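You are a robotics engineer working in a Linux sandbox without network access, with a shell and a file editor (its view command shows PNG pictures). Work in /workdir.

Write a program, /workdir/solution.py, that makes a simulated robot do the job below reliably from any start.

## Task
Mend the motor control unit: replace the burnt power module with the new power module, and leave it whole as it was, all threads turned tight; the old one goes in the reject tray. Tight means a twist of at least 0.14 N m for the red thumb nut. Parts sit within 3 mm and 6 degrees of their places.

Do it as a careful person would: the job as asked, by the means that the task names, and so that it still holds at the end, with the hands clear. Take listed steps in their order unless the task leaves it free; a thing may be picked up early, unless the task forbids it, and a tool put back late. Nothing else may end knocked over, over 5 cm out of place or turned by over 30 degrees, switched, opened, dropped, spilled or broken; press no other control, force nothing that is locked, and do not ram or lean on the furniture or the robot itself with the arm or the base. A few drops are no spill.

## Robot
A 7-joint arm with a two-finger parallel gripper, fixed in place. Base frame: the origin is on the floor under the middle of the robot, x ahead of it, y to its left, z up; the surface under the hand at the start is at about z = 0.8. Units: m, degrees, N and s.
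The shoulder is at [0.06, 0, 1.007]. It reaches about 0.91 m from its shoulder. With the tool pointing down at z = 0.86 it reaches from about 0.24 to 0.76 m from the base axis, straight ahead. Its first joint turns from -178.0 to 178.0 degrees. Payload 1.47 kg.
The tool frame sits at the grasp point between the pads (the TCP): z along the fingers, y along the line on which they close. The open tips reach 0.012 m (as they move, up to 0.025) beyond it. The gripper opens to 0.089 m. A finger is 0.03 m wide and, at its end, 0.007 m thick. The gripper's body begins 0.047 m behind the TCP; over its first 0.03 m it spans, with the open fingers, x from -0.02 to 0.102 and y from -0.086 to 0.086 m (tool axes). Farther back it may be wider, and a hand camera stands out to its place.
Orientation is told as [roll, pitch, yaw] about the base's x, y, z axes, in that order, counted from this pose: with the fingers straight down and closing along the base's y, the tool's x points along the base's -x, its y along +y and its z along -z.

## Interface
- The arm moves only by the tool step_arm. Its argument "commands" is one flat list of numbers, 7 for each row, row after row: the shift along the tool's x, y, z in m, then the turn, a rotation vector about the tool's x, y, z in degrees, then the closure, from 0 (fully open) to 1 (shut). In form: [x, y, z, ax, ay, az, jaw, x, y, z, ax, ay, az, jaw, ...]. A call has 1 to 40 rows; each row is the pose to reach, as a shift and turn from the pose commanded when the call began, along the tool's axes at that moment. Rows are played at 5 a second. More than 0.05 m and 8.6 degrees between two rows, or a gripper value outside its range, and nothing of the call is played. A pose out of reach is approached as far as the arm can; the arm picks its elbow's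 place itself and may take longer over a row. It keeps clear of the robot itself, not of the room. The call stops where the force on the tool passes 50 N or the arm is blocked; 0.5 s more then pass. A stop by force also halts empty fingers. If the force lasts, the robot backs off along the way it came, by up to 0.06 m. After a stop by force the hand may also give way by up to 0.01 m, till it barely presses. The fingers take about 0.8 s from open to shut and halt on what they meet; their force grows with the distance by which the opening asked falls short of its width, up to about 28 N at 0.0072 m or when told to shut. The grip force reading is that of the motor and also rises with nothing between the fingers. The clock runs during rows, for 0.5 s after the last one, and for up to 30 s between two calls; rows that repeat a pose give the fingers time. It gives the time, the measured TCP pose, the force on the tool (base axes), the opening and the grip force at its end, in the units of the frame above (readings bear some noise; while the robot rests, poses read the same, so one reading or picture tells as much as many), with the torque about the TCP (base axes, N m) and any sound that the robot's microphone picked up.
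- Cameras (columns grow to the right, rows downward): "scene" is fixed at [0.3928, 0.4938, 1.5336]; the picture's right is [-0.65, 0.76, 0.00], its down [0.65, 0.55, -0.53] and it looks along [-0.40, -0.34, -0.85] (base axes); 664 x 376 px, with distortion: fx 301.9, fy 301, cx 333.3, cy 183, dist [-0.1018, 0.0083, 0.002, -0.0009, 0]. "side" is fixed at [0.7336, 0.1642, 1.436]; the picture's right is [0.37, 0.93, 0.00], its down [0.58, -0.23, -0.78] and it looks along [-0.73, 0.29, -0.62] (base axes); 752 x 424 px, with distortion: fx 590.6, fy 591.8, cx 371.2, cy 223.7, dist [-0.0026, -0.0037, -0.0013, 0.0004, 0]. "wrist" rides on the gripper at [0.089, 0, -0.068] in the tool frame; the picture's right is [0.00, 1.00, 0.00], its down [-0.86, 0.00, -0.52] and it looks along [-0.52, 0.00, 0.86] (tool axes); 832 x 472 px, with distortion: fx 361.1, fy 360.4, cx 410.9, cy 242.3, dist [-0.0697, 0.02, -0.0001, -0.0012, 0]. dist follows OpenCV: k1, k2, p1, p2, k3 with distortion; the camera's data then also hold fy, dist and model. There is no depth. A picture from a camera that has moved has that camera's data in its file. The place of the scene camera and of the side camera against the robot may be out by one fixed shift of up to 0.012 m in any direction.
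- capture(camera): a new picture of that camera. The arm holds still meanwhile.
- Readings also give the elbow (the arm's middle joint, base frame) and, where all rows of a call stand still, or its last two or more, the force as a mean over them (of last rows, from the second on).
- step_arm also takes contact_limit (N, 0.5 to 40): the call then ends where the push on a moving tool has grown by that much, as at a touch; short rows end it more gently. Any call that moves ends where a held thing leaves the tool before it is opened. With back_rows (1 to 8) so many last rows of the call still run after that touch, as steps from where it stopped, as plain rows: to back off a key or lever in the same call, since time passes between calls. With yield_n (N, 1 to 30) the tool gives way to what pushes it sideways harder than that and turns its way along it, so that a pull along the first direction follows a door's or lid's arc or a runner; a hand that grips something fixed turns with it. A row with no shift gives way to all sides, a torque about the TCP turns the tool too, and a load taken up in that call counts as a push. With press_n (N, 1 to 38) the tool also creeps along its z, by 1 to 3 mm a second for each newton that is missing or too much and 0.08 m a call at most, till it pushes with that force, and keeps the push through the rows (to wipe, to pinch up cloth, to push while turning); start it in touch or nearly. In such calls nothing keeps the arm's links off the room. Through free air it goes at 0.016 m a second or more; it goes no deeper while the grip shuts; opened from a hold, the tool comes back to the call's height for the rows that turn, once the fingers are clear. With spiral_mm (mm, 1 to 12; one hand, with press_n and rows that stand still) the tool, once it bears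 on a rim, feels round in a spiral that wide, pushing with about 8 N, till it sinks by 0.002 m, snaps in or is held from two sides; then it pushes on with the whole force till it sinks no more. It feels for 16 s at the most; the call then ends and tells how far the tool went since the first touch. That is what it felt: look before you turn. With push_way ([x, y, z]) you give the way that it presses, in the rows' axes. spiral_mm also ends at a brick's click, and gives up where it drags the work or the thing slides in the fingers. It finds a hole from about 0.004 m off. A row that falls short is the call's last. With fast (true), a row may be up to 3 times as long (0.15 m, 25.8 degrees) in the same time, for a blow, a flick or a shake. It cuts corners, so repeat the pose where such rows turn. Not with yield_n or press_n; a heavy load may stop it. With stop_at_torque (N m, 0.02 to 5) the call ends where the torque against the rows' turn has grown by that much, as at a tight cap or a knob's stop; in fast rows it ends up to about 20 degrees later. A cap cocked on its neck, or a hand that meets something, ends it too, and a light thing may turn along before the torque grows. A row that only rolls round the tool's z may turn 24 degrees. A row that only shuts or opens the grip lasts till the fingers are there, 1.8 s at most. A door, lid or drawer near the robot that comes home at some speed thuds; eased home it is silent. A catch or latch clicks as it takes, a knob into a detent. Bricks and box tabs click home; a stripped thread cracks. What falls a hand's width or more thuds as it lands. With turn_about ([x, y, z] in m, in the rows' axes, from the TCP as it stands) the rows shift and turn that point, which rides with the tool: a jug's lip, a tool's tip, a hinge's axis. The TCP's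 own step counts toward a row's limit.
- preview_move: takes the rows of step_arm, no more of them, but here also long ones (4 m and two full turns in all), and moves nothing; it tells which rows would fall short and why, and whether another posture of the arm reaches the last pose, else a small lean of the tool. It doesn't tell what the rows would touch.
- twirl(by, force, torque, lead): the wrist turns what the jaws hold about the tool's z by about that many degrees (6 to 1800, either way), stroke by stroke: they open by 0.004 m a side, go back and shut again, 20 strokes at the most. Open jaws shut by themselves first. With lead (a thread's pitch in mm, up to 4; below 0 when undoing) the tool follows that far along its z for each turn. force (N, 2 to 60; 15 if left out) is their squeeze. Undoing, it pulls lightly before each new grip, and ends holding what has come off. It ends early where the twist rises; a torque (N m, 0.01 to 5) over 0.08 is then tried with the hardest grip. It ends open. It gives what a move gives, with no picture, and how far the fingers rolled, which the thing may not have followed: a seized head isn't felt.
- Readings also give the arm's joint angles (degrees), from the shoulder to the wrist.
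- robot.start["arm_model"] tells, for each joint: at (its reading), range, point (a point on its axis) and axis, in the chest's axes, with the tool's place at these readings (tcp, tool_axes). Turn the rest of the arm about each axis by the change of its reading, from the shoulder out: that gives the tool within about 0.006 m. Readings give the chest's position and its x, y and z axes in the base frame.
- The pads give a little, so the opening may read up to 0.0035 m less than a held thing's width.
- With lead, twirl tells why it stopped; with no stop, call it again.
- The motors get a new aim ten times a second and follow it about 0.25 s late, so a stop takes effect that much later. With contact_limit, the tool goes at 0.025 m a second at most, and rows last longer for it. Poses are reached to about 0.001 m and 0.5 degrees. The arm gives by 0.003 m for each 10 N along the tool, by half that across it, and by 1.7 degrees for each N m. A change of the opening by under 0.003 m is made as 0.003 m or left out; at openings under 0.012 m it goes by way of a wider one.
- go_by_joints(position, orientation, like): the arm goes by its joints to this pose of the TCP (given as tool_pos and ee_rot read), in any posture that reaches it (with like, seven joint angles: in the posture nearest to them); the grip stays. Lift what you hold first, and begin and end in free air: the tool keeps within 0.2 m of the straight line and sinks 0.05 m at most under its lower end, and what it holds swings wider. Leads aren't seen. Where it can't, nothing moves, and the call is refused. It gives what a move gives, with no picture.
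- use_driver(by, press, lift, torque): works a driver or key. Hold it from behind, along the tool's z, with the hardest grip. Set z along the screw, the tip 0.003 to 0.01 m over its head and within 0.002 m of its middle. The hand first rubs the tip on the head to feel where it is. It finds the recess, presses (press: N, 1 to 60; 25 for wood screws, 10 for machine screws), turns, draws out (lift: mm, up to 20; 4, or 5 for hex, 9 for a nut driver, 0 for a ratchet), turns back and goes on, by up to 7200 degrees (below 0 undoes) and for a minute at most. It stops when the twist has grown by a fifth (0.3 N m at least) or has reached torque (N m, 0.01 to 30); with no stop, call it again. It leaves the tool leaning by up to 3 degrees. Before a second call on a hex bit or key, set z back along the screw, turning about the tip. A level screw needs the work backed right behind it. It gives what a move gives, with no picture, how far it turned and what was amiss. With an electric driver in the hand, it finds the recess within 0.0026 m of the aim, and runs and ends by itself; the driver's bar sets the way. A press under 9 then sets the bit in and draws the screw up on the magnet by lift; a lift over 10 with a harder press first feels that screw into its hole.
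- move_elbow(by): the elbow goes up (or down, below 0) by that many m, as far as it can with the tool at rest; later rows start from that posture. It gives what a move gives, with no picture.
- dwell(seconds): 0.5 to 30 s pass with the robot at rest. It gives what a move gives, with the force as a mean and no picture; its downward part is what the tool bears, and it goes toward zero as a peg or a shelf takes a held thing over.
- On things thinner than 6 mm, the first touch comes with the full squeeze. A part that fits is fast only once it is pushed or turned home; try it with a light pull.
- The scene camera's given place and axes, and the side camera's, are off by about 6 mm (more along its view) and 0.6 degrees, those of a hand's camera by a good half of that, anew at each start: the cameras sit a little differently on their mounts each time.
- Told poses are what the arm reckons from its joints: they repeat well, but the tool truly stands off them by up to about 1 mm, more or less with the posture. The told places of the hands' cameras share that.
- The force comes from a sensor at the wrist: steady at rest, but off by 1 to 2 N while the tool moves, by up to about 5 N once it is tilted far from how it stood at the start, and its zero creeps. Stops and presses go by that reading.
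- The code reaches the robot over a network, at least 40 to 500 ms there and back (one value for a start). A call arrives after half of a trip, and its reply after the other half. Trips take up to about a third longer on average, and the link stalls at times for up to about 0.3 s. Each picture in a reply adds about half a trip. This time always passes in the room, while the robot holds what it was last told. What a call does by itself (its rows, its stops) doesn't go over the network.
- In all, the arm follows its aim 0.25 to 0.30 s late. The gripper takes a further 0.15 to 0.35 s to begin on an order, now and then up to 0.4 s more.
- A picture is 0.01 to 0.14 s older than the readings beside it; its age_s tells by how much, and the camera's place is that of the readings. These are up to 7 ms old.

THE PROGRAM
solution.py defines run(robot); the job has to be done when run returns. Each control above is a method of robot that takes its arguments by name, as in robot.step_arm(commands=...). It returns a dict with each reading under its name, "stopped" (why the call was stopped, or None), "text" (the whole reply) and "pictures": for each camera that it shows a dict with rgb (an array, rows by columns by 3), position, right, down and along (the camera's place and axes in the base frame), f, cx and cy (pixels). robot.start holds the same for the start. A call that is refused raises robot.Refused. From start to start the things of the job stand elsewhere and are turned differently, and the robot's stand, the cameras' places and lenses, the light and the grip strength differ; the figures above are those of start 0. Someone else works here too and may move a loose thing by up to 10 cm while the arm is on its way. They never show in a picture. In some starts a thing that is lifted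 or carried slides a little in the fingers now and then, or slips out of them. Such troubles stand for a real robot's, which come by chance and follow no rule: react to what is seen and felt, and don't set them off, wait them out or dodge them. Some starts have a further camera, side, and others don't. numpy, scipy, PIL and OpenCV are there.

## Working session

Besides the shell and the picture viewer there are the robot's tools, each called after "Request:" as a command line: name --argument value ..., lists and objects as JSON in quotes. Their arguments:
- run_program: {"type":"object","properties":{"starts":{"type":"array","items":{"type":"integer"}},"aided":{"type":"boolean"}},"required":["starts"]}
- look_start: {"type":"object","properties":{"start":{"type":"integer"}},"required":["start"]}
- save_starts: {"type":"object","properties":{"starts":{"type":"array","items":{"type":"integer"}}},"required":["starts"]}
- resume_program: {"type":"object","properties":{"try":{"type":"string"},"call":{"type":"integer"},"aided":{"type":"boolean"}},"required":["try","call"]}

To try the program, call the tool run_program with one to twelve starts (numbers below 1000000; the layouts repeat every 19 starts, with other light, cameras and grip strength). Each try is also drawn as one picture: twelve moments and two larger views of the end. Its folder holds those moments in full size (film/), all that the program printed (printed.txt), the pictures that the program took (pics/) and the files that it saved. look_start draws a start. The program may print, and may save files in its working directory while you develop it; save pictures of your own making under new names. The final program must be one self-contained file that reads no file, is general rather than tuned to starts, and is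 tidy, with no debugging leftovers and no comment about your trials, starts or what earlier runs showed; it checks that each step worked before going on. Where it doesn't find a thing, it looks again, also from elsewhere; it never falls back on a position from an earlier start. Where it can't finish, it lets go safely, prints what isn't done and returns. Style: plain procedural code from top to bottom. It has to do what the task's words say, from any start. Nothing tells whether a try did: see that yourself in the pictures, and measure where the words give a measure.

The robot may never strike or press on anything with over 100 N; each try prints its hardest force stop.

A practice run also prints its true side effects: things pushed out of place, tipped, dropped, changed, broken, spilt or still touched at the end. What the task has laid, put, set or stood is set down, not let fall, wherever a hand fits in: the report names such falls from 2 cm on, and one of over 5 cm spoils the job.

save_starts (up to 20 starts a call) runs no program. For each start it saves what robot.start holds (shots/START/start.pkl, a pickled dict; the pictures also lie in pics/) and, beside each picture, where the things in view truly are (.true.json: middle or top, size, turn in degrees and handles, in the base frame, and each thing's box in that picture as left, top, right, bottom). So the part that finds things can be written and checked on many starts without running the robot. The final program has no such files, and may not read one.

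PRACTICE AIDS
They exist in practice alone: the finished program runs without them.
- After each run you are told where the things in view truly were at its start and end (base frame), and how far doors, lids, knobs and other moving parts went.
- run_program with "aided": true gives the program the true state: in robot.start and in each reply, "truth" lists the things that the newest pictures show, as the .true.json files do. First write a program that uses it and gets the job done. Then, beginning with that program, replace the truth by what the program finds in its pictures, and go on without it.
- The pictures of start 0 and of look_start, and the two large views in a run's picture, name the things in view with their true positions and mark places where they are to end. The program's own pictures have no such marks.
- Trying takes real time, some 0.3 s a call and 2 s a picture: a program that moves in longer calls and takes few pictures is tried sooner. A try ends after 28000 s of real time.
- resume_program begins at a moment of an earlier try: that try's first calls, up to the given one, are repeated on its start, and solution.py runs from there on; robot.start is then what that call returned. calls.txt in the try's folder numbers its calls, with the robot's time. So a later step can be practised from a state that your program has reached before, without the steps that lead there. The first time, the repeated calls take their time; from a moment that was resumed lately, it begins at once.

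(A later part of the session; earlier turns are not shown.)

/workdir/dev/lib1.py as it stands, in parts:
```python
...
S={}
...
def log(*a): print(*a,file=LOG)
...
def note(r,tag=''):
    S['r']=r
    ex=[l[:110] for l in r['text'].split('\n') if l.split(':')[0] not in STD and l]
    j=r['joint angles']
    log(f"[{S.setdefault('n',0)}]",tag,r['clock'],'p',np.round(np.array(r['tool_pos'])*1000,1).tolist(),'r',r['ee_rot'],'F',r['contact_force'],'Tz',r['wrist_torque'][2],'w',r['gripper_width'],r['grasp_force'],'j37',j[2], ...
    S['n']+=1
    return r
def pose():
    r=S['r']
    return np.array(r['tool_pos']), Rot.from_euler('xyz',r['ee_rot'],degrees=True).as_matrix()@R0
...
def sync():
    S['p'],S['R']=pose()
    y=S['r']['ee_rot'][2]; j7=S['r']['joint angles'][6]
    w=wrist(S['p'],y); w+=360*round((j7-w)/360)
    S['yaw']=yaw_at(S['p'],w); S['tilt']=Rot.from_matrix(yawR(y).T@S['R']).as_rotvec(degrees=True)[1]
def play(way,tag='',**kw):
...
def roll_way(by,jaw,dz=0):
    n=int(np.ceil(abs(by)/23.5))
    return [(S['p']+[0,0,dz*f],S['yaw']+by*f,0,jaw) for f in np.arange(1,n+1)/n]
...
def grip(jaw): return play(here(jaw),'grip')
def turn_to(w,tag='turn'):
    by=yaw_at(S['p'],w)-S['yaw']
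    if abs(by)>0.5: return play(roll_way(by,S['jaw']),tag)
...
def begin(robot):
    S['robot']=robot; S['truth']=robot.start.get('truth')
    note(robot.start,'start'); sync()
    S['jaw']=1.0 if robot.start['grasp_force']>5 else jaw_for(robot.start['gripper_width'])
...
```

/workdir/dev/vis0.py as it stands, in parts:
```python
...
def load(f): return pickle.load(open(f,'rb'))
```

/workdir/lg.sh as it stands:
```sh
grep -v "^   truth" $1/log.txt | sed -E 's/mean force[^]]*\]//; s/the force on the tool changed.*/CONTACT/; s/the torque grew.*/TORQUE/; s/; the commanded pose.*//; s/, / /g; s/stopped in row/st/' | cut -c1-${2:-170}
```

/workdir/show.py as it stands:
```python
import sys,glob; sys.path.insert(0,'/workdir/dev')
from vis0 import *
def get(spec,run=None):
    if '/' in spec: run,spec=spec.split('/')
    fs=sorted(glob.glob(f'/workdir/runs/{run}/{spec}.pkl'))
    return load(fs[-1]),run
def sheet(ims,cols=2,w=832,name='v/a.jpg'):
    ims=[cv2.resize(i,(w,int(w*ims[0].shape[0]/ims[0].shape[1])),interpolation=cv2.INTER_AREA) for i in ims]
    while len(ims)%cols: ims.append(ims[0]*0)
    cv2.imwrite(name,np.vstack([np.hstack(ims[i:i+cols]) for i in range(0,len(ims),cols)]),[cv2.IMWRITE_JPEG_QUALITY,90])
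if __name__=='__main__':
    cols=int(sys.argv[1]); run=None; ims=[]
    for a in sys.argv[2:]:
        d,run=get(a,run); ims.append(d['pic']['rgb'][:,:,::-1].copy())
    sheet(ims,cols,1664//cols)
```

```bash
cd /workdir && cat summ.py; python3 summ.py 2>/dev/null | head -70; ls shots/0 shots/0/pics; cat t5.py | head -60
```

```text
import pickle, json, glob, sys
for s in range(19):
    d=pickle.load(open(f'shots/{s}/start.pkl','rb'))
    th={}
    for f in glob.glob(f'shots/{s}/pics/*.true.json'):
        for t in json.load(open(f))['things']:
            if 'centre' in t:
                th[(t['name'],tuple(t['centre']))]=t
    print('==',s,d['tool_pos'],d['ee_rot'],d['joint angles'],d['chest position'],list(d['pictures']), d['gripper_width'])
    for k,t in sorted(th.items()):
        if any(w in k[0] for w in ['unit','module','nut','tray']):
            print('   ',t['name'],t['centre'],t.get('size'),t.get('yaw'),t.get('foot_top_z'))
    print('    others:', sorted(set(k[0] for k in th if not any(w in k[0] for w in ['unit','module','nut','tray']))))
== 0 [-0.0011, 0.4834, 1.0441] [0.0, 0.0, 0.0] [97.0, 1.6, 0.2, 102.4, 0.0, 76.0, -82.8] [0.0001, 0.0001, 1.0068] ['scene', 'wrist', 'side'] 0.0887
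    control unit cover [0.17, 0.436, 0.847] [0.14, 0.096, 0.042] 48.0 [0.826, 0.868]
    motor control unit [0.17, 0.436, 0.83] [0.14, 0.096, 0.06] 48.0 [0.8, 0.859]
    power module [0.305, 0.366, 0.812] [0.038, 0.042, 0.025] -101.0 [0.8, 0.825]
    red thumb nut [0.134, 0.395, 0.858] [0.022, 0.022, 0.012] 48.0 [0.852, 0.864]
    red thumb nut [0.207, 0.477, 0.858] [0.022, 0.022, 0.012] 48.0 [0.852, 0.864]
    reject tray [0.247, 0.603, 0.808] [0.11, 0.076, 0.016] -19.0 [0.8, 0.816]
    tested parts tray [0.11, 0.655, 0.808] [0.11, 0.076, 0.016] 0.0 [0.8, 0.816]
    others: ['flux pen', 'load switch board', 'parts scale', 'parts scale tare button', 'soldering tile']
== 1 [0.3351, 0.3193, 1.1393] [0.0, 0.0, 0.0] [49.1, -9.4, 0.2, 98.8, 0.0, 90.7, -130.8] [-0.0, 0.0001, 1.0068] ['scene', 'wrist', 'side'] 0.0887
    control unit cover [0.335, 0.527, 0.847] [0.14, 0.096, 0.042] 20.0 [0.826, 0.868]
    motor control unit [0.335, 0.527, 0.83] [0.14, 0.096, 0.06] 20.0 [0.8, 0.859]
    power module [0.425, 0.405, 0.812] [0.038, 0.042, 0.025] -111.0 [0.8, 0.825]
    red thumb nut [0.283, 0.507, 0.858] [0.022, 0.022, 0.012] 20.0 [0.852, 0.864]
    red thumb nut [0.386, 0.546, 0.858] [0.022, 0.022, 0.012] 20.0 [0.852, 0.864]
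    reject tray [0.526, 0.51, 0.808] [0.11, 0.076, 0.016] -4.0 [0.8, 0.816]
    others: []
== 2 [0.1447, 0.3295, 1.0701] [0.0, 0.0, 0.0] [75.1, -27.0, 0.4, 125.7, 0.2, 81.3, -104.5] [0.0001, -0.0001, 1.007] ['scene', 'wrist', 'side'] 0.0887
    control unit cover [0.285, 0.362, 0.847] [0.14, 0.096, 0.042] 11.0 [0.826, 0.868]
    motor control unit [0.285, 0.362, 0.83] [0.14, 0.096, 0.06] 11.0 [0.8, 0.859]
    power module [0.446, 0.449, 0.812] [0.038, 0.042, 0.025] 136.0 [0.8, 0.825]
    red thumb nut [0.231, 0.352, 0.858] [0.022, 0.022, 0.012] 11.0 [0.852, 0.864]
    red thumb nut [0.339, 0.373, 0.858] [0.022, 0.022, 0.012] 11.0 [0.852, 0.864]
    reject tray [0.325, 0.516, 0.808] [0.11, 0.076, 0.016] 17.0 [0.8, 0.816]
    tested parts tray [0.16, 0.555, 0.808] [0.11, 0.076, 0.016] 0.0 [0.8, 0.816]
    others: ['flux pen', 'parts scale', 'parts scale tare button']
== 3 [0.2798, 0.2758, 1.0433] [0.0, 0.0, 0.1] [50.6, -24.6, 0.7, 128.2, 0.3, 76.4, -128.9] [-0.0002, -0.0001, 1.0069] ['scene', 'wrist', 'side'] 0.0887
    control unit cover [0.392, 0.344, 0.847] [0.14, 0.096, 0.042] 38.0 [0.826, 0.868]
    motor control unit [0.392, 0.344, 0.83] [0.14, 0.096, 0.06] 38.0 [0.8, 0.859]
    power module [0.557, 0.358, 0.812] [0.038, 0.042, 0.025] -74.0 [0.8, 0.825]
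    red thumb nut [0.349, 0.311, 0.858] [0.022, 0.022, 0.012] 38.0 [0.852, 0.864]
    red thumb nut [0.436, 0.378, 0.858] [0.022, 0.022, 0.012] 38.0 [0.852, 0.864]
    reject tray [0.452, 0.508, 0.808] [0.11, 0.076, 0.016] -15.0 [0.8, 0.816]
    tested parts tray [0.31, 0.555, 0.808] [0.11, 0.076, 0.016] 0.0 [0.8, 0.816]
    others: ['flux pen', 'parts scale', 'parts scale tare button']
== 4 [0.4765, 0.241, 1.1403] [-0.1, 0.0, 0.1] [22.1, 2.6, 8.3, 85.3, -0.4, 92.1, -149.7] [-0.0001, -0.0, 1.0069] ['scene', 'wrist', 'side'] 0.0889
    control unit cover [0.237, 0.472, 0.847] [0.14, 0.096, 0.042] 7.0 [0.826, 0.868]
    motor control unit [0.237, 0.472, 0.83] [0.14, 0.096, 0.06] 7.0 [0.8, 0.859]
    power module [0.52, 0.432, 0.812] [0.038, 0.042, 0.025] 106.0 [0.8, 0.825]
    red thumb nut [0.182, 0.466, 0.858] [0.022, 0.022, 0.012] 7.0 [0.852, 0.864]
    red thumb nut [0.291, 0.479, 0.858] [0.022, 0.022, 0.012] 7.0 [0.852, 0.864]
    others: []
== 5 [0.3456, 0.3078, 1.1095] [0.1, 0.0, 0.0] [44.5, -10.9, 2.3, 105.2, 0.5, 85.6, -133.3] [0.0002, 0.0001, 1.0072] ['scene', 'wrist', 'side'] 0.0887
    control unit cover [0.371, 0.38, 0.847] [0.14, 0.096, 0.042] 8.0 [0.826, 0.868]
    motor control unit [0.371, 0.38, 0.83] [0.14, 0.096, 0.06] 8.0 [0.8, 0.859]
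    power module [0.509, 0.322, 0.812] [0.038, 0.042, 0.025] -124.0 [0.8, 0.825]
    red thumb nut [0.317, 0.372, 0.858] [0.022, 0.022, 0.012] 8.0 [0.852, 0.864]
    red thumb nut [0.426, 0.388, 0.858] [0.022, 0.022, 0.012] 8.0 [0.852, 0.864]
    reject tray [0.567, 0.431, 0.808] [0.11, 0.076, 0.016] 108.0 [0.8, 0.816]
    tested parts tray [0.26, 0.605, 0.808] [0.11, 0.076, 0.016] 0.0 [0.8, 0.816]
    others: []
== 6 [0.3988, 0.1419, 1.0561] [-0.1, 0.0, 0.0] [71.7, -29.4, -38.4, 123.1, -18.0, 81.2, -140.1] [0.0001, -0.0002, 1.0068] ['scene', 'wrist', 'side'] 0.0889
    control unit cover [0.337, 0.436, 0.847] [0.14, 0.096, 0.042] 8.0 [0.826, 0.868]
    motor control unit [0.337, 0.436, 0.83] [0.14, 0.096, 0.06] 8.0 [0.8, 0.859]
    power module [0.488, 0.38, 0.812] [0.038, 0.042, 0.025] 37.0 [0.8, 0.825]
    red thumb nut [0.283, 0.428, 0.858] [0.022, 0.022, 0.012] 8.0 [0.852, 0.864]
    red thumb nut [0.391, 0.444, 0.858] [0.022, 0.022, 0.012] 8.0 [0.852, 0.864]
    others: []
== 7 [0.4006, 0.3389, 1.1133] [0.0, 0.0, 0.0] [44.5, 1.2, 0.4, 91.5, 0.0, 87.3, -135.1] [-0.0, -0.0001, 1.0069] ['scene', 'wrist', 'side'] 0.0888
    control unit cover [0.311, 0.333, 0.847] [0.14, 0.096, 0.042] 40.0 [0.826, 0.868]
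    motor control unit [0.311, 0.333, 0.83] [0.14, 0.096, 0.06] 40.0 [0.8, 0.859]
    power module [0.565, 0.25, 0.812] [0.038, 0.042, 0.025] -85.0 [0.8, 0.825]
    red thumb nut [0.269, 0.298, 0.858] [0.022, 0.022, 0.012] 40.0 [0.852, 0.864]
    red thumb nut [0.354, 0.368, 0.858] [0.022, 0.022, 0.012] 40.0 [0.852, 0.864]
    reject tray [0.409, 0.525, 0.808] [0.11, 0.076, 0.016] 3.0 [0.8, 0.816]
    tested parts tray [0.26, 0.555, 0.808] [0.11, 0.076, 0.016] 0.0 [0.8, 0.816]
    others: ['flux pen']
== 8 [0.2382, 0.4418, 1.0573] [-0.1, 0.0, 0.0] [67.8, -0.6, 0.3, 102.7, 0.0, 77.9, -112.0] [-0.0002, 0.0001, 1.0071] ['scene', 'wrist', 'side'] 0.0888
    control unit cover [0.295, 0.411, 0.847] [0.14, 0.096, 0.042] -42.0 [0.826, 0.868]
    motor control unit [0.295, 0.411, 0.83] [0.14, 0.096, 0.06] -42.0 [0.8, 0.859]
shots/0:
pics
start.pkl

shots/0/pics:
000_scene.json
000_scene.png
000_scene.true.json
000_side.json
000_side.png
000_side.true.json
000_wrist.json
000_wrist.png
000_wrist.true.json
from tv import *
STUD = shape('stud', [(disc(0, 0, 3), 0, 7, GREY, GREY)],
             [edges(disc(0, 0, 2.9, 24), 6.3, (1.0, 0, 0.2), -1)], 7, 0)
ims=[]
for r in RUNS:
    cal(r,False); G=lambda pat:[L(f) for f in sorted(glob.glob(f'runs/{r}/{pat}.pkl'))]
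    o=r[9:]
    for v in G('s0_held*')+G('s1_held*')+G('closed'):
        u=tr(v,'motor control unit')[0]; c=tr(v,'control unit cover')[0]
        cp,sh=fit([v],COVER,upright(c['centre'],.826,c['yaw']),standing(COVER))
        ss=[np.array(u['centre'])+k*.055*heading(u['yaw']) for k in(-1,1)]
        if 'closed' not in v['file']: ss=[min(ss,key=lambda s:gap(s,v['tool'][:3,3]))]
        for s in ss:
            hole=min([apply(cp,[k*.055,0,0]) for k in(-1,1)],key=lambda q:gap(q,s))
            p,sh=fit([v],STUD,upright(hole,.852,0),standing(STUD,.0015),(4,3,2))
            e=(p[:3,3]-s)*1e3; h=(p[:3,3]-hole)*1e3
            o+=f" {sh:.2f}({e[0]:.1f},{e[1]:.1f})h({h[0]:.1f},{h[1]:.1f})"
            if len(ims)<24: ims.append(overlay(v,STUD,p,26,277))
    print(o)
sheet(ims,6,277)
```

```bash
cd /workdir && python3 - <<'E'
import pickle,cv2,numpy as np
from show import sheet
ims=[]
for s in (0,4,9,17):
    d=pickle.load(open(f'shots/{s}/start.pkl','rb'))
    print(s,list(d['pictures']),d['tool_pos'],d['ee_rot'],d['joint angles'])
    for c in ('scene','wrist'): ims.append(d['pictures'][c]['rgb'][:,:,::-1].copy())
sheet(ims,2,760)
E
```

```text
0 ['scene', 'wrist', 'side'] [-0.0011, 0.4834, 1.0441] [0.0, 0.0, 0.0] [97.0, 1.6, 0.2, 102.4, 0.0, 76.0, -82.8]
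4 ['scene', 'wrist', 'side'] [0.4765, 0.241, 1.1403] [-0.1, 0.0, 0.1] [22.1, 2.6, 8.3, 85.3, -0.4, 92.1, -149.7]
9 ['scene', 'wrist', 'side'] [0.3423, 0.3816, 1.0744] [-0.1, 0.0, 0.0] [52.0, -0.8, 1.5, 100.1, 0.0, 80.7, -126.5]
17 ['scene', 'wrist', 'side'] [0.3175, 0.3367, 1.1419] [0.0, 0.0, 0.0] [52.5, -8.9, 0.1, 97.8, 0.0, 91.1, -127.4]
```

View /workdir/v/a.jpg

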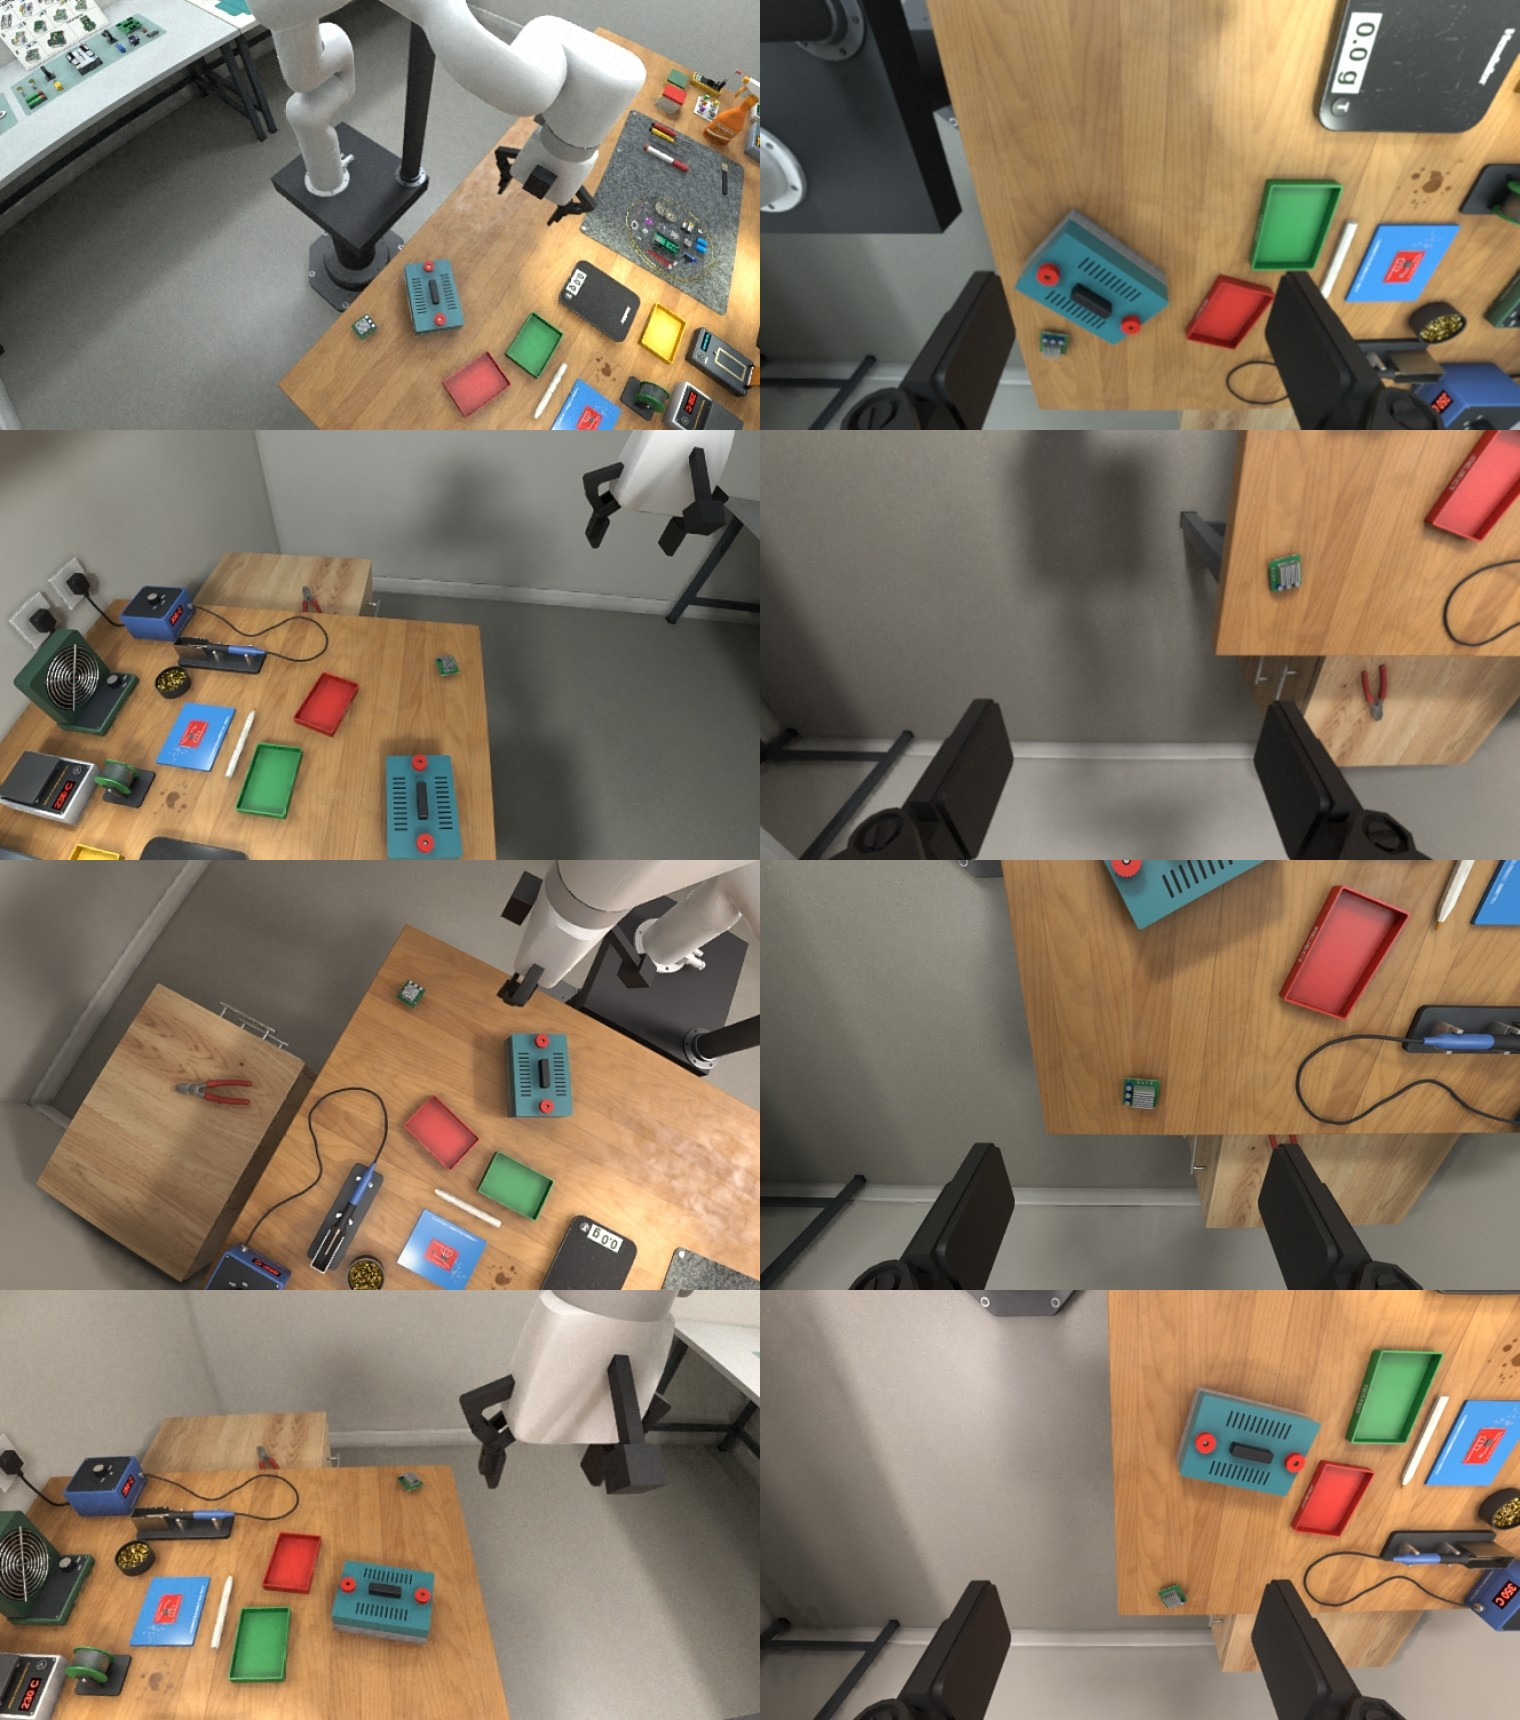

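```bash
cd /workdir && ls runs | tr '\n' ' '; grep -l twirl runs/*/calls.txt | head; grep -h "commanded pose" runs/015_start1/log.txt | head -3 | cut -c1-400; bash lg.sh runs/015_start1 150 | awk '/HELD red/{n++} n>=6' | head -60
```

```text
002_start0 003_start0 004_start0 005_start1 005_start2 005_start3 006_start0 006_start13 006_start2 007_start2 008_start2 009_start2 010_start2 011_start2 012_start2 013_start2 014_start2 015_start0 015_start1 015_start3 015_start4 015_start5 015_start6 015_start7 015_start8 runs/003_start0/calls.txt
runs/004_start0/calls.txt
[38] pull 97.2 p [283.3, 507.6, 885.1] r [0.0, -0.2, 6.0] F [-0.1, -0.1, 0.6] Tz 0.02 w 0.0216 28.6 j37 27.4 -111.2 stopped in row 4: the force on the tool changed by as much as was asked; the commanded pose now lies on the ro
[49] move 116.5 p [289.7, 405.3, 827.2] r [-0.1, -0.1, -119.5] F [-0.3, -0.2, 0.6] Tz 0.01 w 0.0216 27.6 j37 12.3 2.6 stopped in row 9: the force on the tool changed by as much as was asked; the commanded pose now lies on the ro
[75] pull 188.7 p [386.1, 546.0, 885.1] r [0.0, -0.2, -0.8] F [-0.4, -0.6, 0.2] Tz 0.03 w 0.0219 28.3 j37 33.0 -107.4 stopped in row 4: the force on the tool changed by as much as was asked; the commanded pose now lies on the ro
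HELD red thumb nut [ 0.9  0.  21.4] dyaw -105.3 tilt 0 w 0.0216
[193] move 344.7 p [283.7 506.6 893.1] r [0.0 0.1 6.3] F [-0.6 0.1 0.3] Tz 0.01 w 0.0216 27.7 j37 42.4 -106.8
[195] move 346.7 p [280.7 505.5 886.1] r [-0.2 0.8 6.4] F [-1.6 0.1 -0.2] Tz 0.01 w 0.0219 27.9 j37 42.4 -106.8 stops so far: 1 the hardest at 50 N st
[197] start 350.8 p [284.3 503.9 884.0] r [0.0 0.3 126.1] F [0.4 -4.3 5.2] Tz 0.03 w 0.0219 28.2 j37 5.4 121.8 stops so far: 1 the hardest at 50 N
[198] pull 352.7 p [284.3 504.0 884.0] r [0.0 0.4 126.1] F [0.7 -3.5 0.9] Tz 0.02 w 0.0219 28.1 j37 5.4 121.8  stops so far: 1 the hardest at 50 N
EVENT not engaged
[200] move 353.9 p [284.3 504.0 884.0] r [0.0 0.4 126.1] F [-0.5 -5.9 5.7] Tz 0.02 w 0.0219 28.1 j37 5.4 121.8 stops so far: 1 the hardest at 50 N
[201] back 357.9 p [282.3 505.4 881.0] r [0.2 -0.2 6.5] F [-0.5 0.3 -0.2] Tz 0.0 w 0.0296 0.0 j37 43.5 -105.6 stops so far: 1 the hardest at 50 N
[202] on0 361.4 p [283.3 505.4 880.4] r [0.1 0.0 136.0] F [2.2 1.2 0.2] Tz 0.01 w 0.0216 27.7 j37 7.7 112.4 stops so far: 1 the hardest at 50 N
[203] back 364.9 p [282.1 505.7 880.1] r [0.1 -0.1 6.5] F [0.1 -0.1 0.1] Tz 0.0 w 0.0304 0.0 j37 42.6 -105.9 stops so far: 1 the hardest at 50 N
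[204] on1 368.2 p [283.4 505.4 879.4] r [0.1 0.1 135.8] F [2.3 0.8 0.4] Tz 0.03 w 0.0219 28.2 j37 7.0 112.5 stops so far: 1 the hardest at 50 N
[205] back 371.5 p [282.7 505.6 879.8] r [-0.1 0.1 6.3] F [-0.2 -0.2 0.5] Tz 0.0 w 0.0296 0.1 j37 43.7 -105.4 stops so far: 1 the hardest at 50 N
[206] on2 375.4 p [283.4 505.1 879.1] r [0.2 0.1 136.2] F [2.3 0.8 0.3] Tz 0.02 w 0.0216 28.0 j37 7.8 112.4 stops so far: 1 the hardest at 50 N
[207] back 378.7 p [281.6 505.0 879.3] r [0.1 -0.2 6.5] F [-0.2 -0.3 0.2] Tz 0.0 w 0.0304 0.1 j37 42.2 -106.1 stops so far: 1 the hardest at 50 N
[208] on3 382.2 p [283.3 505.1 878.8] r [0.1 -0.1 135.8] F [2.8 1.2 0.3] Tz 0.03 w 0.0216 27.8 j37 6.7 112.1 stops so far: 1 the hardest at 50 N
[209] back 385.8 p [282.5 504.8 878.5] r [-0.1 0.1 6.4] F [-0.6 -0.6 0.1] Tz 0.0 w 0.0304 0.1 j37 43.5 -105.5 stops so far: 1 the hardest at 50 N
[210] on4 389.3 p [283.5 504.8 877.7] r [-0.4 0.0 136.0] F [2.6 0.3 0.4] Tz 0.02 w 0.0216 27.3 j37 7.4 112.5 stops so far: 1 the hardest at 50 N
[211] back 392.7 p [282.6 505.5 877.7] r [0.1 -0.1 6.1] F [-0.1 -0.3 0.1] Tz 0.0 w 0.0304 0.1 j37 42.0 -105.7 stops so far: 1 the hardest at 50 N
[212] on5 396.0 p [283.1 505.3 877.6] r [0.0 0.1 135.9] F [1.0 -1.4 0.1] Tz -0.02 w 0.0219 27.8 j37 6.5 112.3 stops so far: 1 the hardest at 50 N
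[213] back 399.5 p [282.5 505.5 877.3] r [0.1 -0.2 6.5] F [-0.2 0.0 0.2] Tz 0.01 w 0.0304 0.0 j37 41.7 -106.1 stops so far: 1 the hardest at 50 N
[214] on6 402.1 p [282.5 506.0 877.4] r [0.0 -0.1 -54.2] F [-0.2 -0.7 0.3] Tz 0.02 w 0.0216 28.2 j37 31.5 -49.4 stops so far: 1 the hardest at 50 N st
[215] tight 403.2 p [282.5 506.0 877.4] r [0.0 -0.1 -57.3] F [-0.6 0.2 0.3] Tz 0.02 w 0.0216 28.6 j37 31.0 -46.5 stops so far: 1 the hardest at 50 N
[216] tight 404.3 p [282.6 506.0 877.4] r [0.0 0.0 -60.3] F [0.0 -0.2 0.0] Tz 0.02 w 0.0216 28.0 j37 30.6 -43.7 stops so far: 1 the hardest at 50 N
[217] tight 405.4 p [282.6 506.0 877.4] r [0.0 0.0 -63.1] F [0.2 -0.4 0.2] Tz 0.01 w 0.0216 27.8 j37 30.1 -41.1 stops so far: 1 the hardest at 50 N
[218] tight 406.6 p [282.6 506.0 877.4] r [0.0 0.0 -66.5] F [-0.5 0.0 0.0] Tz 0.02 w 0.0216 27.8 j37 29.6 -37.9 stops so far: 1 the hardest at 50 N
[219] tight 407.7 p [282.6 506.0 877.4] r [0.0 0.0 -69.3] F [-0.6 -0.2 -0.1] Tz 0.02 w 0.0216 28.2 j37 29.1 -35.2 stops so far: 1 the hardest at 50 N
[220] tight 408.8 p [282.7 506.0 877.4] r [0.0 0.0 -72.2] F [0.1 -0.3 0.1] Tz 0.02 w 0.0216 27.3 j37 28.7 -32.4 stops so far: 1 the hardest at 50 N
[221] tight 409.9 p [282.7 506.0 877.3] r [0.0 0.0 -75.5] F [-0.1 -0.2 0.0] Tz 0.03 w 0.0216 27.6 j37 28.2 -29.4 stops so far: 1 the hardest at 50 N
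[222] tight 411.0 p [282.7 506.0 877.3] r [0.0 0.0 -78.2] F [-0.3 -0.4 0.3] Tz 0.03 w 0.0216 28.1 j37 27.7 -26.8 stops so far: 1 the hardest at 50 N
[223] tight 412.1 p [282.8 506.0 877.3] r [0.0 0.0 -81.1] F [-0.8 -0.4 -0.1] Tz 0.03 w 0.0216 27.4 j37 27.3 -24.1 stops so far: 1 the hardest at 50 N
[224] grip 413.4 p [282.8 506.0 877.3] r [0.0 0.0 -81.1] F [-0.6 -0.3 -0.1] Tz 0.0 w 0.0304 0.1 j37 27.3 -24.1  stops so far: 1 the hardest at 50 N
[225] move 414.4 p [281.9 505.4 909.5] r [0.0 0.0 -81.2] F [-0.3 -0.4 -0.7] Tz -0.01 w 0.0304 0.1 j37 28.2 -25.0 stops so far: 1 the hardest at 50 N
[227] move 416.2 p [220.1 464.0 909.4] r [0.1 0.2 -109.2] F [-0.3 -0.4 0.1] Tz -0.01 w 0.0343 0.1 j37 27.9 3.8 stops so far: 1 the hardest at 50 N
[228] move 417.3 p [220.2 465.0 899.8] r [0.0 0.2 -109.0] F [-0.3 0.0 0.2] Tz 0.0 w 0.0343 0.0 j37 27.8 4.0 stops so far: 1 the hardest at 50 N
[230] move 418.5 p [220.2 465.0 900.0] r [0.0 0.2 -109.0] F [-0.4 -0.2 0.4] Tz 0.0 w 0.0343 0.1 j37 27.8 4.0  stops so far: 1 the hardest at 50 N
[231] move 419.7 p [219.7 465.0 861.2] r [0.0 0.1 -109.0] F [-0.2 -0.8 0.3] Tz -0.01 w 0.0343 0.0 j37 27.2 5.9 stops so far: 1 the hardest at 50 N
[233] move 422.3 p [219.4 465.0 826.5] r [0.0 0.2 -109.0] F [-0.1 -0.3 0.2] Tz 0.0 w 0.0343 0.1 j37 26.1 8.0 stops so far: 1 the hardest at 50 N
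[234] grip 423.6 p [219.4 465.0 826.7] r [0.0 0.2 -109.0] F [-0.1 -0.2 0.3] Tz 0.0 w 0.0216 27.6 j37 26.1 8.0  stops so far: 1 the hardest at 50 N
[235] move 425.1 p [219.5 464.7 909.9] r [0.0 0.2 -109.0] F [-0.6 0.0 -0.3] Tz -0.01 w 0.0216 27.5 j37 28.4 3.7 stops so far: 1 the hardest at 50 N
HELD red thumb nut [ 0.4  0.4 20.9] dyaw -99.0 tilt 0 w 0.0216
[237] move 427.9 p [384.8 542.7 909.7] r [0.0 0.2 -109.0] F [-0.1 -0.4 0.1] Tz 0.0 w 0.0216 27.6 j37 21.9 -4.2 stops so far: 1 the hardest at 50 N
[238] turn 429.6 p [386.1 542.5 910.3] r [0.3 0.1 -1.3] F [-0.8 -0.2 0.1] Tz -0.01 w 0.0216 27.7 j37 40.3 -105.3 stops so far: 1 the hardest at 50 N
HELD red thumb nut [ 1.1  0.4 21.3] dyaw -100.1 tilt 0 w 0.0216
[240] move 431.0 p [385.9 542.0 892.0] r [0.0 -0.2 -1.4] F [-0.1 -0.3 -0.1] Tz 0.0 w 0.0216 27.3 j37 39.6 -104.6 stops so far: 1 the hardest at 50 N
[241] trim 432.1 p [387.2 543.8 892.2] r [0.0 -0.2 -1.4] F [-0.2 -0.1 0.0] Tz 0.0 w 0.0216 28.0 j37 39.5 -104.7 stops so far: 1 the hardest at 50 N
[242] trim 433.2 p [386.4 542.7 892.2] r [0.0 -0.2 -1.4] F [-0.3 -0.1 -0.1] Tz 0.0 w 0.0216 27.7 j37 39.6 -104.7 stops so far: 1 the hardest at 50 N
[244] move 435.4 p [386.5 543.3 884.6] r [-0.1 -0.2 -1.4] F [0.0 0.0 0.5] Tz -0.01 w 0.0216 28.0 j37 39.3 -104.5 stops so far: 1 the hardest at 50 N s
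[246] start 439.5 p [386.1 543.6 883.9] r [-0.1 -0.5 118.8] F [-1.7 0.5 3.0] Tz 0.01 w 0.0216 27.9 j37 -3.1 118.7 stops so far: 1 the hardest at 50 N
[247] pull 441.4 p [386.0 543.8 884.0] r [0.0 0.0 118.7] F [-1.4 0.6 0.0] Tz 0.0 w 0.0216 27.6 j37 -3.3 119.1  stops so far: 1 the hardest at 50 N st 
EVENT engaged
[249] move 442.6 p [386.0 543.8 884.0] r [0.0 0.0 118.7] F [-1.0 -0.2 -0.2] Tz 0.0 w 0.0216 28.2 j37 -3.3 119.1 stops so far: 1 the hardest at 50 N
[250] back 446.2 p [386.4 543.9 883.4] r [0.0 -0.1 -0.5] F [-0.4 -0.1 0.1] Tz -0.01 w 0.0296 0.0 j37 39.1 -105.4 stops so far: 1 the hardest at 50 N
[251] on0 449.9 p [386.2 543.3 883.1] r [-0.1 -0.2 129.0] F [-0.7 0.0 -0.3] Tz -0.01 w 0.0219 27.9 j37 -1.7 109.3 stops so far: 1 the hardest at 50 N
[252] back 453.3 p [385.8 544.2 883.1] r [0.2 -0.1 -0.9] F [-0.6 0.0 0.0] Tz 0.0 w 0.0296 0.0 j37 38.9 -105.1 stops so far: 1 the hardest at 50 N
[253] on1 456.7 p [386.3 543.3 882.6] r [0.1 0.0 129.1] F [0.8 -2.2 0.1] Tz -0.01 w 0.0216 28.0 j37 -1.9 109.2 stops so far: 1 the hardest at 50 N
[254] back 460.1 p [386.2 543.3 882.7] r [0.2 0.0 -0.7] F [-0.7 -0.1 0.0] Tz -0.01 w 0.0296 0.0 j37 38.9 -105.4 stops so far: 1 the hardest at 50 N
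[255] on2 463.7 p [386.2 543.3 882.1] r [0.3 0.1 129.0] F [-0.3 -0.9 0.1] Tz 0.02 w 0.0216 27.8 j37 -2.0 109.3 stops so far: 1 the hardest at 50 N
[256] back 467.2 p [386.0 543.9 882.6] r [-0.1 0.0 -0.7] F [-0.3 0.2 0.1] Tz -0.01 w 0.0296 0.1 j37 38.7 -105.4 stops so far: 1 the hardest at 50 N
[257] on3 470.8 p [386.3 543.0 881.8] r [0.0 0.0 129.1] F [0.6 -2.6 0.0] Tz 0.01 w 0.0219 27.7 j37 -2.1 109.1 stops so far: 1 the hardest at 50 N
[258] back 474.2 p [385.3 543.7 881.7] r [0.0 0.0 -1.0] F [-0.5 -0.1 0.0] Tz -0.01 w 0.0299 0.0 j37 38.6 -105.1 stops so far: 1 the hardest at 50 N
```

```bash
cd /workdir && for s in 0 1 3 4 6 7 8; do echo -n "$s: "; grep " tight " runs/015_start$s/log.txt | sed -E 's/.*Tz ([-0-9.]+) .*/\1/' | tr '\n' ' '; echo; done; grep -h "twirl" runs/*/log.txt runs/*/printed.txt 2>/dev/null | cut -c1-330 | head -8
```

```text
0: 0.07 0.12 0.19 0.02 0.2 0.17 0.27 0.16 0.16 0.02 0.0 0.02 0.01 0.02 0.02 0.01 0.02 0.01 
1: 0.02 0.02 0.01 0.02 0.02 0.02 0.03 0.03 0.03 0.14 0.15 0.3 0.21 0.32 0.24 0.18 0.11 0.07 
3: 0.03 0.13 0.06 0.18 0.15 0.12 0.27 0.2 0.13 0.01 0.03 0.03 0.04 0.05 0.05 0.06 0.06 0.07 
4: 0.12 0.15 0.17 0.17 0.21 0.22 0.23 0.1 0.04 0.21 0.23 0.18 0.11 0.22 0.13 0.05 0.19 0.12 
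6: -0.04 0.04 0.03 0.09 0.09 -0.01 0.01 0.14 0.18 -0.01 0.0 0.0 0.02 0.01 0.04 0.04 0.02 0.03 
7: 0.14 0.15 0.15 0.16 0.15 0.19 0.15 0.16 0.18 0.15 0.09 0.18 0.17 0.09 0.21 0.12 0.07 0.11 
8: 0.2 0.26 0.23 0.2 0.3 0.26 0.26 0.21 0.18 0.02 0.0 0.02 0.02 0.0 0.04 0.06 0.05 0.03 
twirl t 49.6 p [0.1329, 0.3939, 0.8796] rot [-0.1, 0.0, 47.1] F [-0.3, 0.1, 0.0] T [-0.01, -0.05, 0.01] w 0.0329 g 0.0 j [73.7, -6.0, 5.8, 139.1, 0.8, 46.9, -148.2] stop None
twirl t 83.2 p [0.1335, 0.394, 0.8808] rot [0.2, -0.1, 46.9] F [0.0, 0.2, -0.2] T [-0.02, -0.01, 0.01] w 0.0329 g 0.1 j [63.6, -6.4, 15.6, 139.1, 2.5, 46.9, -149.5] stop None
twirl t 116.0 p [0.1331, 0.3936, 0.8816] rot [0.0, 0.2, 46.5] F [-0.2, -0.1, -0.1] T [0.03, -0.04, 0.01] w 0.0329 g 0.0 j [58.1, -6.6, 21.1, 138.8, 3.4, 47.6, -149.8] stop None
twirl t 149.0 p [0.1342, 0.3946, 0.8827] rot [-0.2, 0.1, 46.5] F [-0.1, 0.1, -0.5] T [-0.01, -0.02, 0.01] w 0.0329 g 0.0 j [55.4, -6.6, 23.8, 138.5, 3.5, 47.8, -149.8] stop None
twirl t 181.9 p [0.134, 0.3942, 0.8838] rot [0.1, -0.2, 46.4] F [-0.3, 0.0, -0.9] T [-0.01, -0.05, 0.0] w 0.0329 g 0.0 j [54.3, -7.2, 24.8, 138.9, 4.1, 47.5, -150.2] stop None
twirl t 215.3 p [0.1337, 0.394, 0.8847] rot [0.2, 0.2, 46.3] F [-0.5, 0.1, -0.7] T [-0.01, -0.07, 0.0] w 0.0329 g 0.0 j [53.8, -7.1, 25.2, 138.5, 4.4, 48.0, -150.4] stop None
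twirl t 233.0 p [0.1345, 0.3941, 0.8899] rot [0.0, 0.3, 46.4] F [0.1, -0.1, -0.7] T [0.01, 0.01, 0.0] w 0.022 g 28.0 j [53.4, -7.5, 25.6, 137.9, 4.5, 49.2, -150.6] stop it has come off its thread and is still held
twirl t 321.9 p [0.2065, 0.4764, 0.8851] rot [-0.6, -0.6, 90.8] F [0.3, 0.1, -0.5] T [-0.01, 0.03, 0.01] w 0.0325 g 0.0 j [8.4, 27.7, 71.2, 117.0, -32.2, 57.1, -175.0] stop None
```

```bash
cd /workdir && grep -h twirl runs/003_start0/calls.txt runs/004_start0/calls.txt | cut -c1-200 | tail -22; grep -h -i "twirl\|twist" runs/003_start0/printed.txt runs/004_start0/printed.txt | cut -c1-50,150-420 | tail -12; grep -h "commanded pose" runs/00[2-4]*/printed.txt | head -2 | cut -c1-900; grep " tight \| on[5-9] \| on1[0-9] " runs/015_start7/log.txt | cut -c1-125
```

```text
14 49.6 s twirl
16 83.2 s twirl
18 116.0 s twirl
20 149.0 s twirl
22 181.9 s twirl
24 215.3 s twirl
14 49.6 s twirl
16 83.2 s twirl
18 116.0 s twirl
20 149.0 s twirl
22 181.9 s twirl
24 215.3 s twirl
26 233.0 s twirl
39 321.9 s twirl
41 394.8 s twirl
43 438.7 s twirl
twirl t 49.6 p [0.1329, 0.3939, 0.8796] rot [-0.1,, 46.9, -148.2] stop None
twirl t 83.2 p [0.1335, 0.394, 0.8808] rot [0.2, -, 46.9, -149.5] stop None
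twirl t 116.0 p [0.1331, 0.3936, 0.8816] rot [0.0,.4, 47.6, -149.8] stop None
twirl t 149.0 p [0.1342, 0.3946, 0.8827] rot [-0.23.5, 47.8, -149.8] stop None
twirl t 181.9 p [0.134, 0.3942, 0.8838] rot [0.1, 1, 47.5, -150.2] stop None
twirl t 215.3 p [0.1337, 0.394, 0.8847] rot [0.2, , 48.0, -150.4] stop None
twirl t 233.0 p [0.1345, 0.3941, 0.8899] rot [0.0, 49.2, -150.6] stop it has come off its thread and is still held
twirl t 321.9 p [0.2065, 0.4764, 0.8851] rot [-0.62.2, 57.1, -175.0] stop None
twirl t 394.8 p [0.207, 0.4759, 0.8872] rot [0.6, -24.3, 55.1, -170.6] stop None
twirl t 438.7 p [0.2063, 0.4759, 0.8934] rot [0.0,, -22.8, 55.2, -171.1] stop it has come off its thread and is still held
move t 243.9 p [0.0599, 0.4602, 0.8267] rot [0.1, 0.1, -131.6] F [0.0, -0.1, -0.3] T [0.03, -0.01, 0.01] w 0.022 g 27.6 j [50.8, 13.5, 39.6, 129.2, -13.2, 41.1, 51.4] stop stopped in row 7: the force on the tool changed by as much as was asked; the commanded pose now lies on the row's line, as far along as the tool got
   >> ["joints allow a turn about the tool's z of: [130.0, -260.0]", "stopped in row 7: the force on the tool changed by as much as was asked; the commanded pose now lies on the row's line, as far along as the tool got"]
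[215] on5 383.7 p [267.0, 297.9, 879.6] r [0.0, -0.1, 125.2] F [-4.8, 2.4, 0.4] Tz 0.02 w 0.0216 27.7 j37 37.2 99.4
[217] on6 390.6 p [267.4, 297.4, 879.3] r [0.0, 0.0, 125.0] F [-4.6, -0.6, 2.0] Tz 0.03 w 0.0216 27.9 j37 37.4 99.6
[219] on7 397.6 p [267.5, 297.6, 878.7] r [0.1, -0.1, 125.0] F [-5.6, -0.7, 1.8] Tz 0.02 w 0.0221 28.1 j37 37.7 99.5
[221] on8 403.8 p [267.8, 297.2, 878.1] r [-0.1, 0.1, -86.7] F [-1.2, 1.6, 0.3] Tz -0.05 w 0.0221 27.7 j37 17.8 -43.0 stopped
[222] tight 404.9 p [267.8, 297.3, 878.1] r [0.0, -0.1, -89.2] F [-0.8, 2.8, 0.3] Tz 0.14 w 0.0221 27.8 j37 18.2 -40.2
[223] tight 405.9 p [267.8, 297.2, 878.1] r [0.0, 0.1, -92.0] F [-0.6, 3.2, 0.3] Tz 0.15 w 0.0221 28.3 j37 18.5 -37.7
[224] tight 407.1 p [267.8, 297.1, 878.1] r [0.1, 0.2, -95.3] F [-0.8, 2.6, 0.2] Tz 0.15 w 0.0216 28.0 j37 18.9 -34.6
[225] tight 408.2 p [267.7, 296.9, 878.1] r [0.1, 0.0, -98.3] F [-0.7, 0.3, 0.9] Tz 0.16 w 0.0216 28.1 j37 19.3 -31.5
[226] tight 409.2 p [267.7, 296.9, 878.1] r [0.0, 0.0, -101.2] F [-0.3, 0.2, 0.5] Tz 0.15 w 0.0216 27.5 j37 19.7 -28.8
[227] tight 410.3 p [267.7, 296.9, 878.1] r [0.0, 0.0, -104.0] F [-0.3, 0.6, 0.4] Tz 0.19 w 0.0216 27.6 j37 20.0 -26.1
[228] tight 411.3 p [267.7, 297.0, 878.1] r [0.0, 0.0, -107.0] F [-0.8, 0.2, 0.4] Tz 0.15 w 0.0216 28.4 j37 20.4 -23.1
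[229] tight 412.4 p [267.7, 297.1, 878.1] r [0.0, 0.0, -110.0] F [-0.4, 0.4, 0.6] Tz 0.16 w 0.0216 28.5 j37 20.8 -20.3
[230] tight 413.4 p [267.6, 296.7, 878.1] r [0.0, 0.0, -113.3] F [-1.2, -0.6, 1.0] Tz 0.18 w 0.0216 28.6 j37 21.2 -17.2
[266] on5 480.2 p [352.0, 368.2, 880.7] r [0.4, 0.0, 121.5] F [-2.9, 1.6, 0.6] Tz 0.01 w 0.0221 27.9 j37 17.9 111.9
[268] on6 486.6 p [352.5, 367.2, 880.4] r [0.4, 0.1, 121.6] F [-1.2, -0.4, 0.5] Tz 0.04 w 0.0216 28.3 j37 18.0 111.8
[270] on7 493.2 p [352.3, 367.5, 879.3] r [0.4, 0.0, 121.6] F [-1.2, -0.6, 0.5] Tz -0.01 w 0.0216 27.6 j37 13.9 111.3
[272] on8 498.9 p [352.4, 367.5, 879.2] r [0.0, -0.5, -96.5] F [-1.6, 0.9, 0.5] Tz -0.18 w 0.0216 28.0 j37 23.9 -28.9 stopped
[273] tight 500.0 p [352.4, 367.3, 879.2] r [-0.1, 0.1, -98.6] F [-0.9, 0.1, 0.5] Tz 0.15 w 0.0216 28.1 j37 23.8 -27.3
[274] tight 501.0 p [352.4, 367.4, 879.2] r [0.0, 0.1, -101.6] F [-0.7, 0.0, 0.5] Tz 0.09 w 0.0216 28.0 j37 23.6 -24.3
[275] tight 502.1 p [352.4, 367.5, 879.2] r [0.0, 0.1, -104.6] F [-0.4, -0.1, 0.3] Tz 0.18 w 0.0216 28.3 j37 23.4 -21.3
[276] tight 503.1 p [352.5, 367.6, 879.2] r [0.0, 0.1, -107.6] F [-0.2, -0.2, 0.4] Tz 0.17 w 0.0221 28.2 j37 23.2 -18.3
[277] tight 504.1 p [352.5, 367.7, 879.2] r [0.0, 0.1, -110.7] F [0.0, 0.1, 0.3] Tz 0.09 w 0.0221 28.6 j37 23.1 -15.2
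[278] tight 505.2 p [352.3, 367.3, 879.2] r [0.0, 0.1, -113.6] F [-1.0, -0.2, 0.7] Tz 0.21 w 0.0221 28.3 j37 22.9 -12.4
[279] tight 506.2 p [352.4, 367.3, 879.2] r [0.0, 0.1, -116.8] F [-1.0, 0.0, 0.1] Tz 0.12 w 0.0221 28.1 j37 22.7 -9.2
[280] tight 507.3 p [352.4, 367.3, 879.2] r [0.0, 0.1, -119.6] F [-0.6, 0.0, 0.2] Tz 0.07 w 0.0221 27.8 j37 22.5 -6.4
[281] tight 508.3 p [352.4, 367.3, 879.2] r [0.0, 0.1, -122.7] F [-0.8, 0.0, 0.4] Tz 0.11 w 0.0216 28.1 j37 22.3 -3.3
```

```bash
cd /workdir && grep -n "lost\|left the\|leaves" runs/015_start5/log.txt | cut -c1-300 | head; grep -B4 "EVENT lost" runs/015_start5/log.txt | grep -v "^   truth" | cut -c1-330; sed -n 216,224p runs/015_start7/calls.txt; grep "^\[21[5-9]\]\|^\[220\]" runs/015_start7/log.txt | cut -c1-120
cat dev/lib1.py > solution.py; cat >> solution.py <<'E'
def nutyaw(tag):
    r=S['robot'].capture(camera='wrist'); p=pose()[0]
    t=min([t for t in r['truth'] if t['name']=='red thumb nut' and 'centre' in t],key=lambda t:np.linalg.norm(np.array(t['centre'])-p))
    log('NUT',tag,t['centre'],t['yaw'])
def run(robot):
    begin(robot)
    turn_to(0)
    for i in range(3):
        r=robot.twirl(by=600,torque=0.2,lead=1); note(r,'twirl'); log(r['text'].split('\n')[-2:]); sync(); nutyaw('after twirl')
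    S['jaw']=0.66
    grip(1.0)
    for i in range(8):
        play(roll_way(-3,1.0)*2,'tight')
    nutyaw('after manual')
    grip(0.66); grip(1.0)
    for i in range(10):
        play(roll_way(2,1.0)*2,'loosen'); nutyaw('')
E
```

```text
256:[235] move 462.4 p [424.0, 389.3, 910.1] r [0.0, 0.1, -118.0] F [0.1, 0.5, -0.7] Tz 0.0 w 0.0 22.3 j37 25.4 -9.4 stopped in row 4: the held thing left the tool; the commanded pose is now the measured one
260:EVENT lost red thumb nut {'name': 'red thumb nut', 'centre': [0.332, 0.444, 0.806], 'size': [0.022, 0.022, 0.012], 'yaw': 28.0, 'tilt': 0, 'foot_top_z': [0.8, 0.812]}
261:ERR lost red thumb nut
[235] move 462.4 p [424.0, 389.3, 910.1] r [0.0, 0.1, -118.0] F [0.1, 0.5, -0.7] Tz 0.0 w 0.0 22.3 j37 25.4 -9.4 stopped in row 4: the held thing left the tool; the commanded pose is now the measured one
[236] turn 464.3 p [423.2, 389.5, 910.1] r [0.3, 0.0, -13.0] F [0.0, 0.6, 0.0] Tz 0.0 w 0.0 23.1 j37 39.5 -110.4
HELD red thumb nut [101.1  32.  104.3] dyaw 41.1 tilt 0 w 0.0
EVENT lost red thumb nut {'name': 'red thumb nut', 'centre': [0.332, 0.444, 0.806], 'size': [0.022, 0.022, 0.012], 'yaw': 28.0, 'tilt': 0, 'foot_top_z': [0.8, 0.812]}
216 387.4 s step_arm
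217 390.6 s step_arm
218 394.1 s step_arm
219 397.6 s step_arm
220 401.4 s step_arm
221 403.8 s step_arm
222 404.9 s step_arm
223 405.9 s step_arm
224 407.1 s step_arm
[215] on5 383.7 p [267.0, 297.9, 879.6] r [0.0, -0.1, 125.2] F [-4.8, 2.4, 0.4] Tz 0.02 w 0.0216 27.7 j37 37.2 99.4
[216] back 387.4 p [268.5, 297.6, 880.3] r [0.2, 0.1, -4.3] F [-0.9, 0.0, 0.4] Tz 0.0 w 0.0305 0.0 j37 7.7 -122.9
[217] on6 390.6 p [267.4, 297.4, 879.3] r [0.0, 0.0, 125.0] F [-4.6, -0.6, 2.0] Tz 0.03 w 0.0216 27.9 j37 37.4 99.6
[218] back 394.1 p [268.8, 297.0, 879.9] r [0.2, 0.0, -4.7] F [-0.8, 0.3, 0.4] Tz 0.0 w 0.0295 0.0 j37 7.9 -122.5
[219] on7 397.6 p [267.5, 297.6, 878.7] r [0.1, -0.1, 125.0] F [-5.6, -0.7, 1.8] Tz 0.02 w 0.0221 28.1 j37 37.7 99.5
[220] back 401.4 p [268.3, 297.4, 878.5] r [0.2, -0.2, -4.7] F [-0.8, 0.2, 0.3] Tz 0.01 w 0.0295 0.1 j37 8.1 -122.2
```

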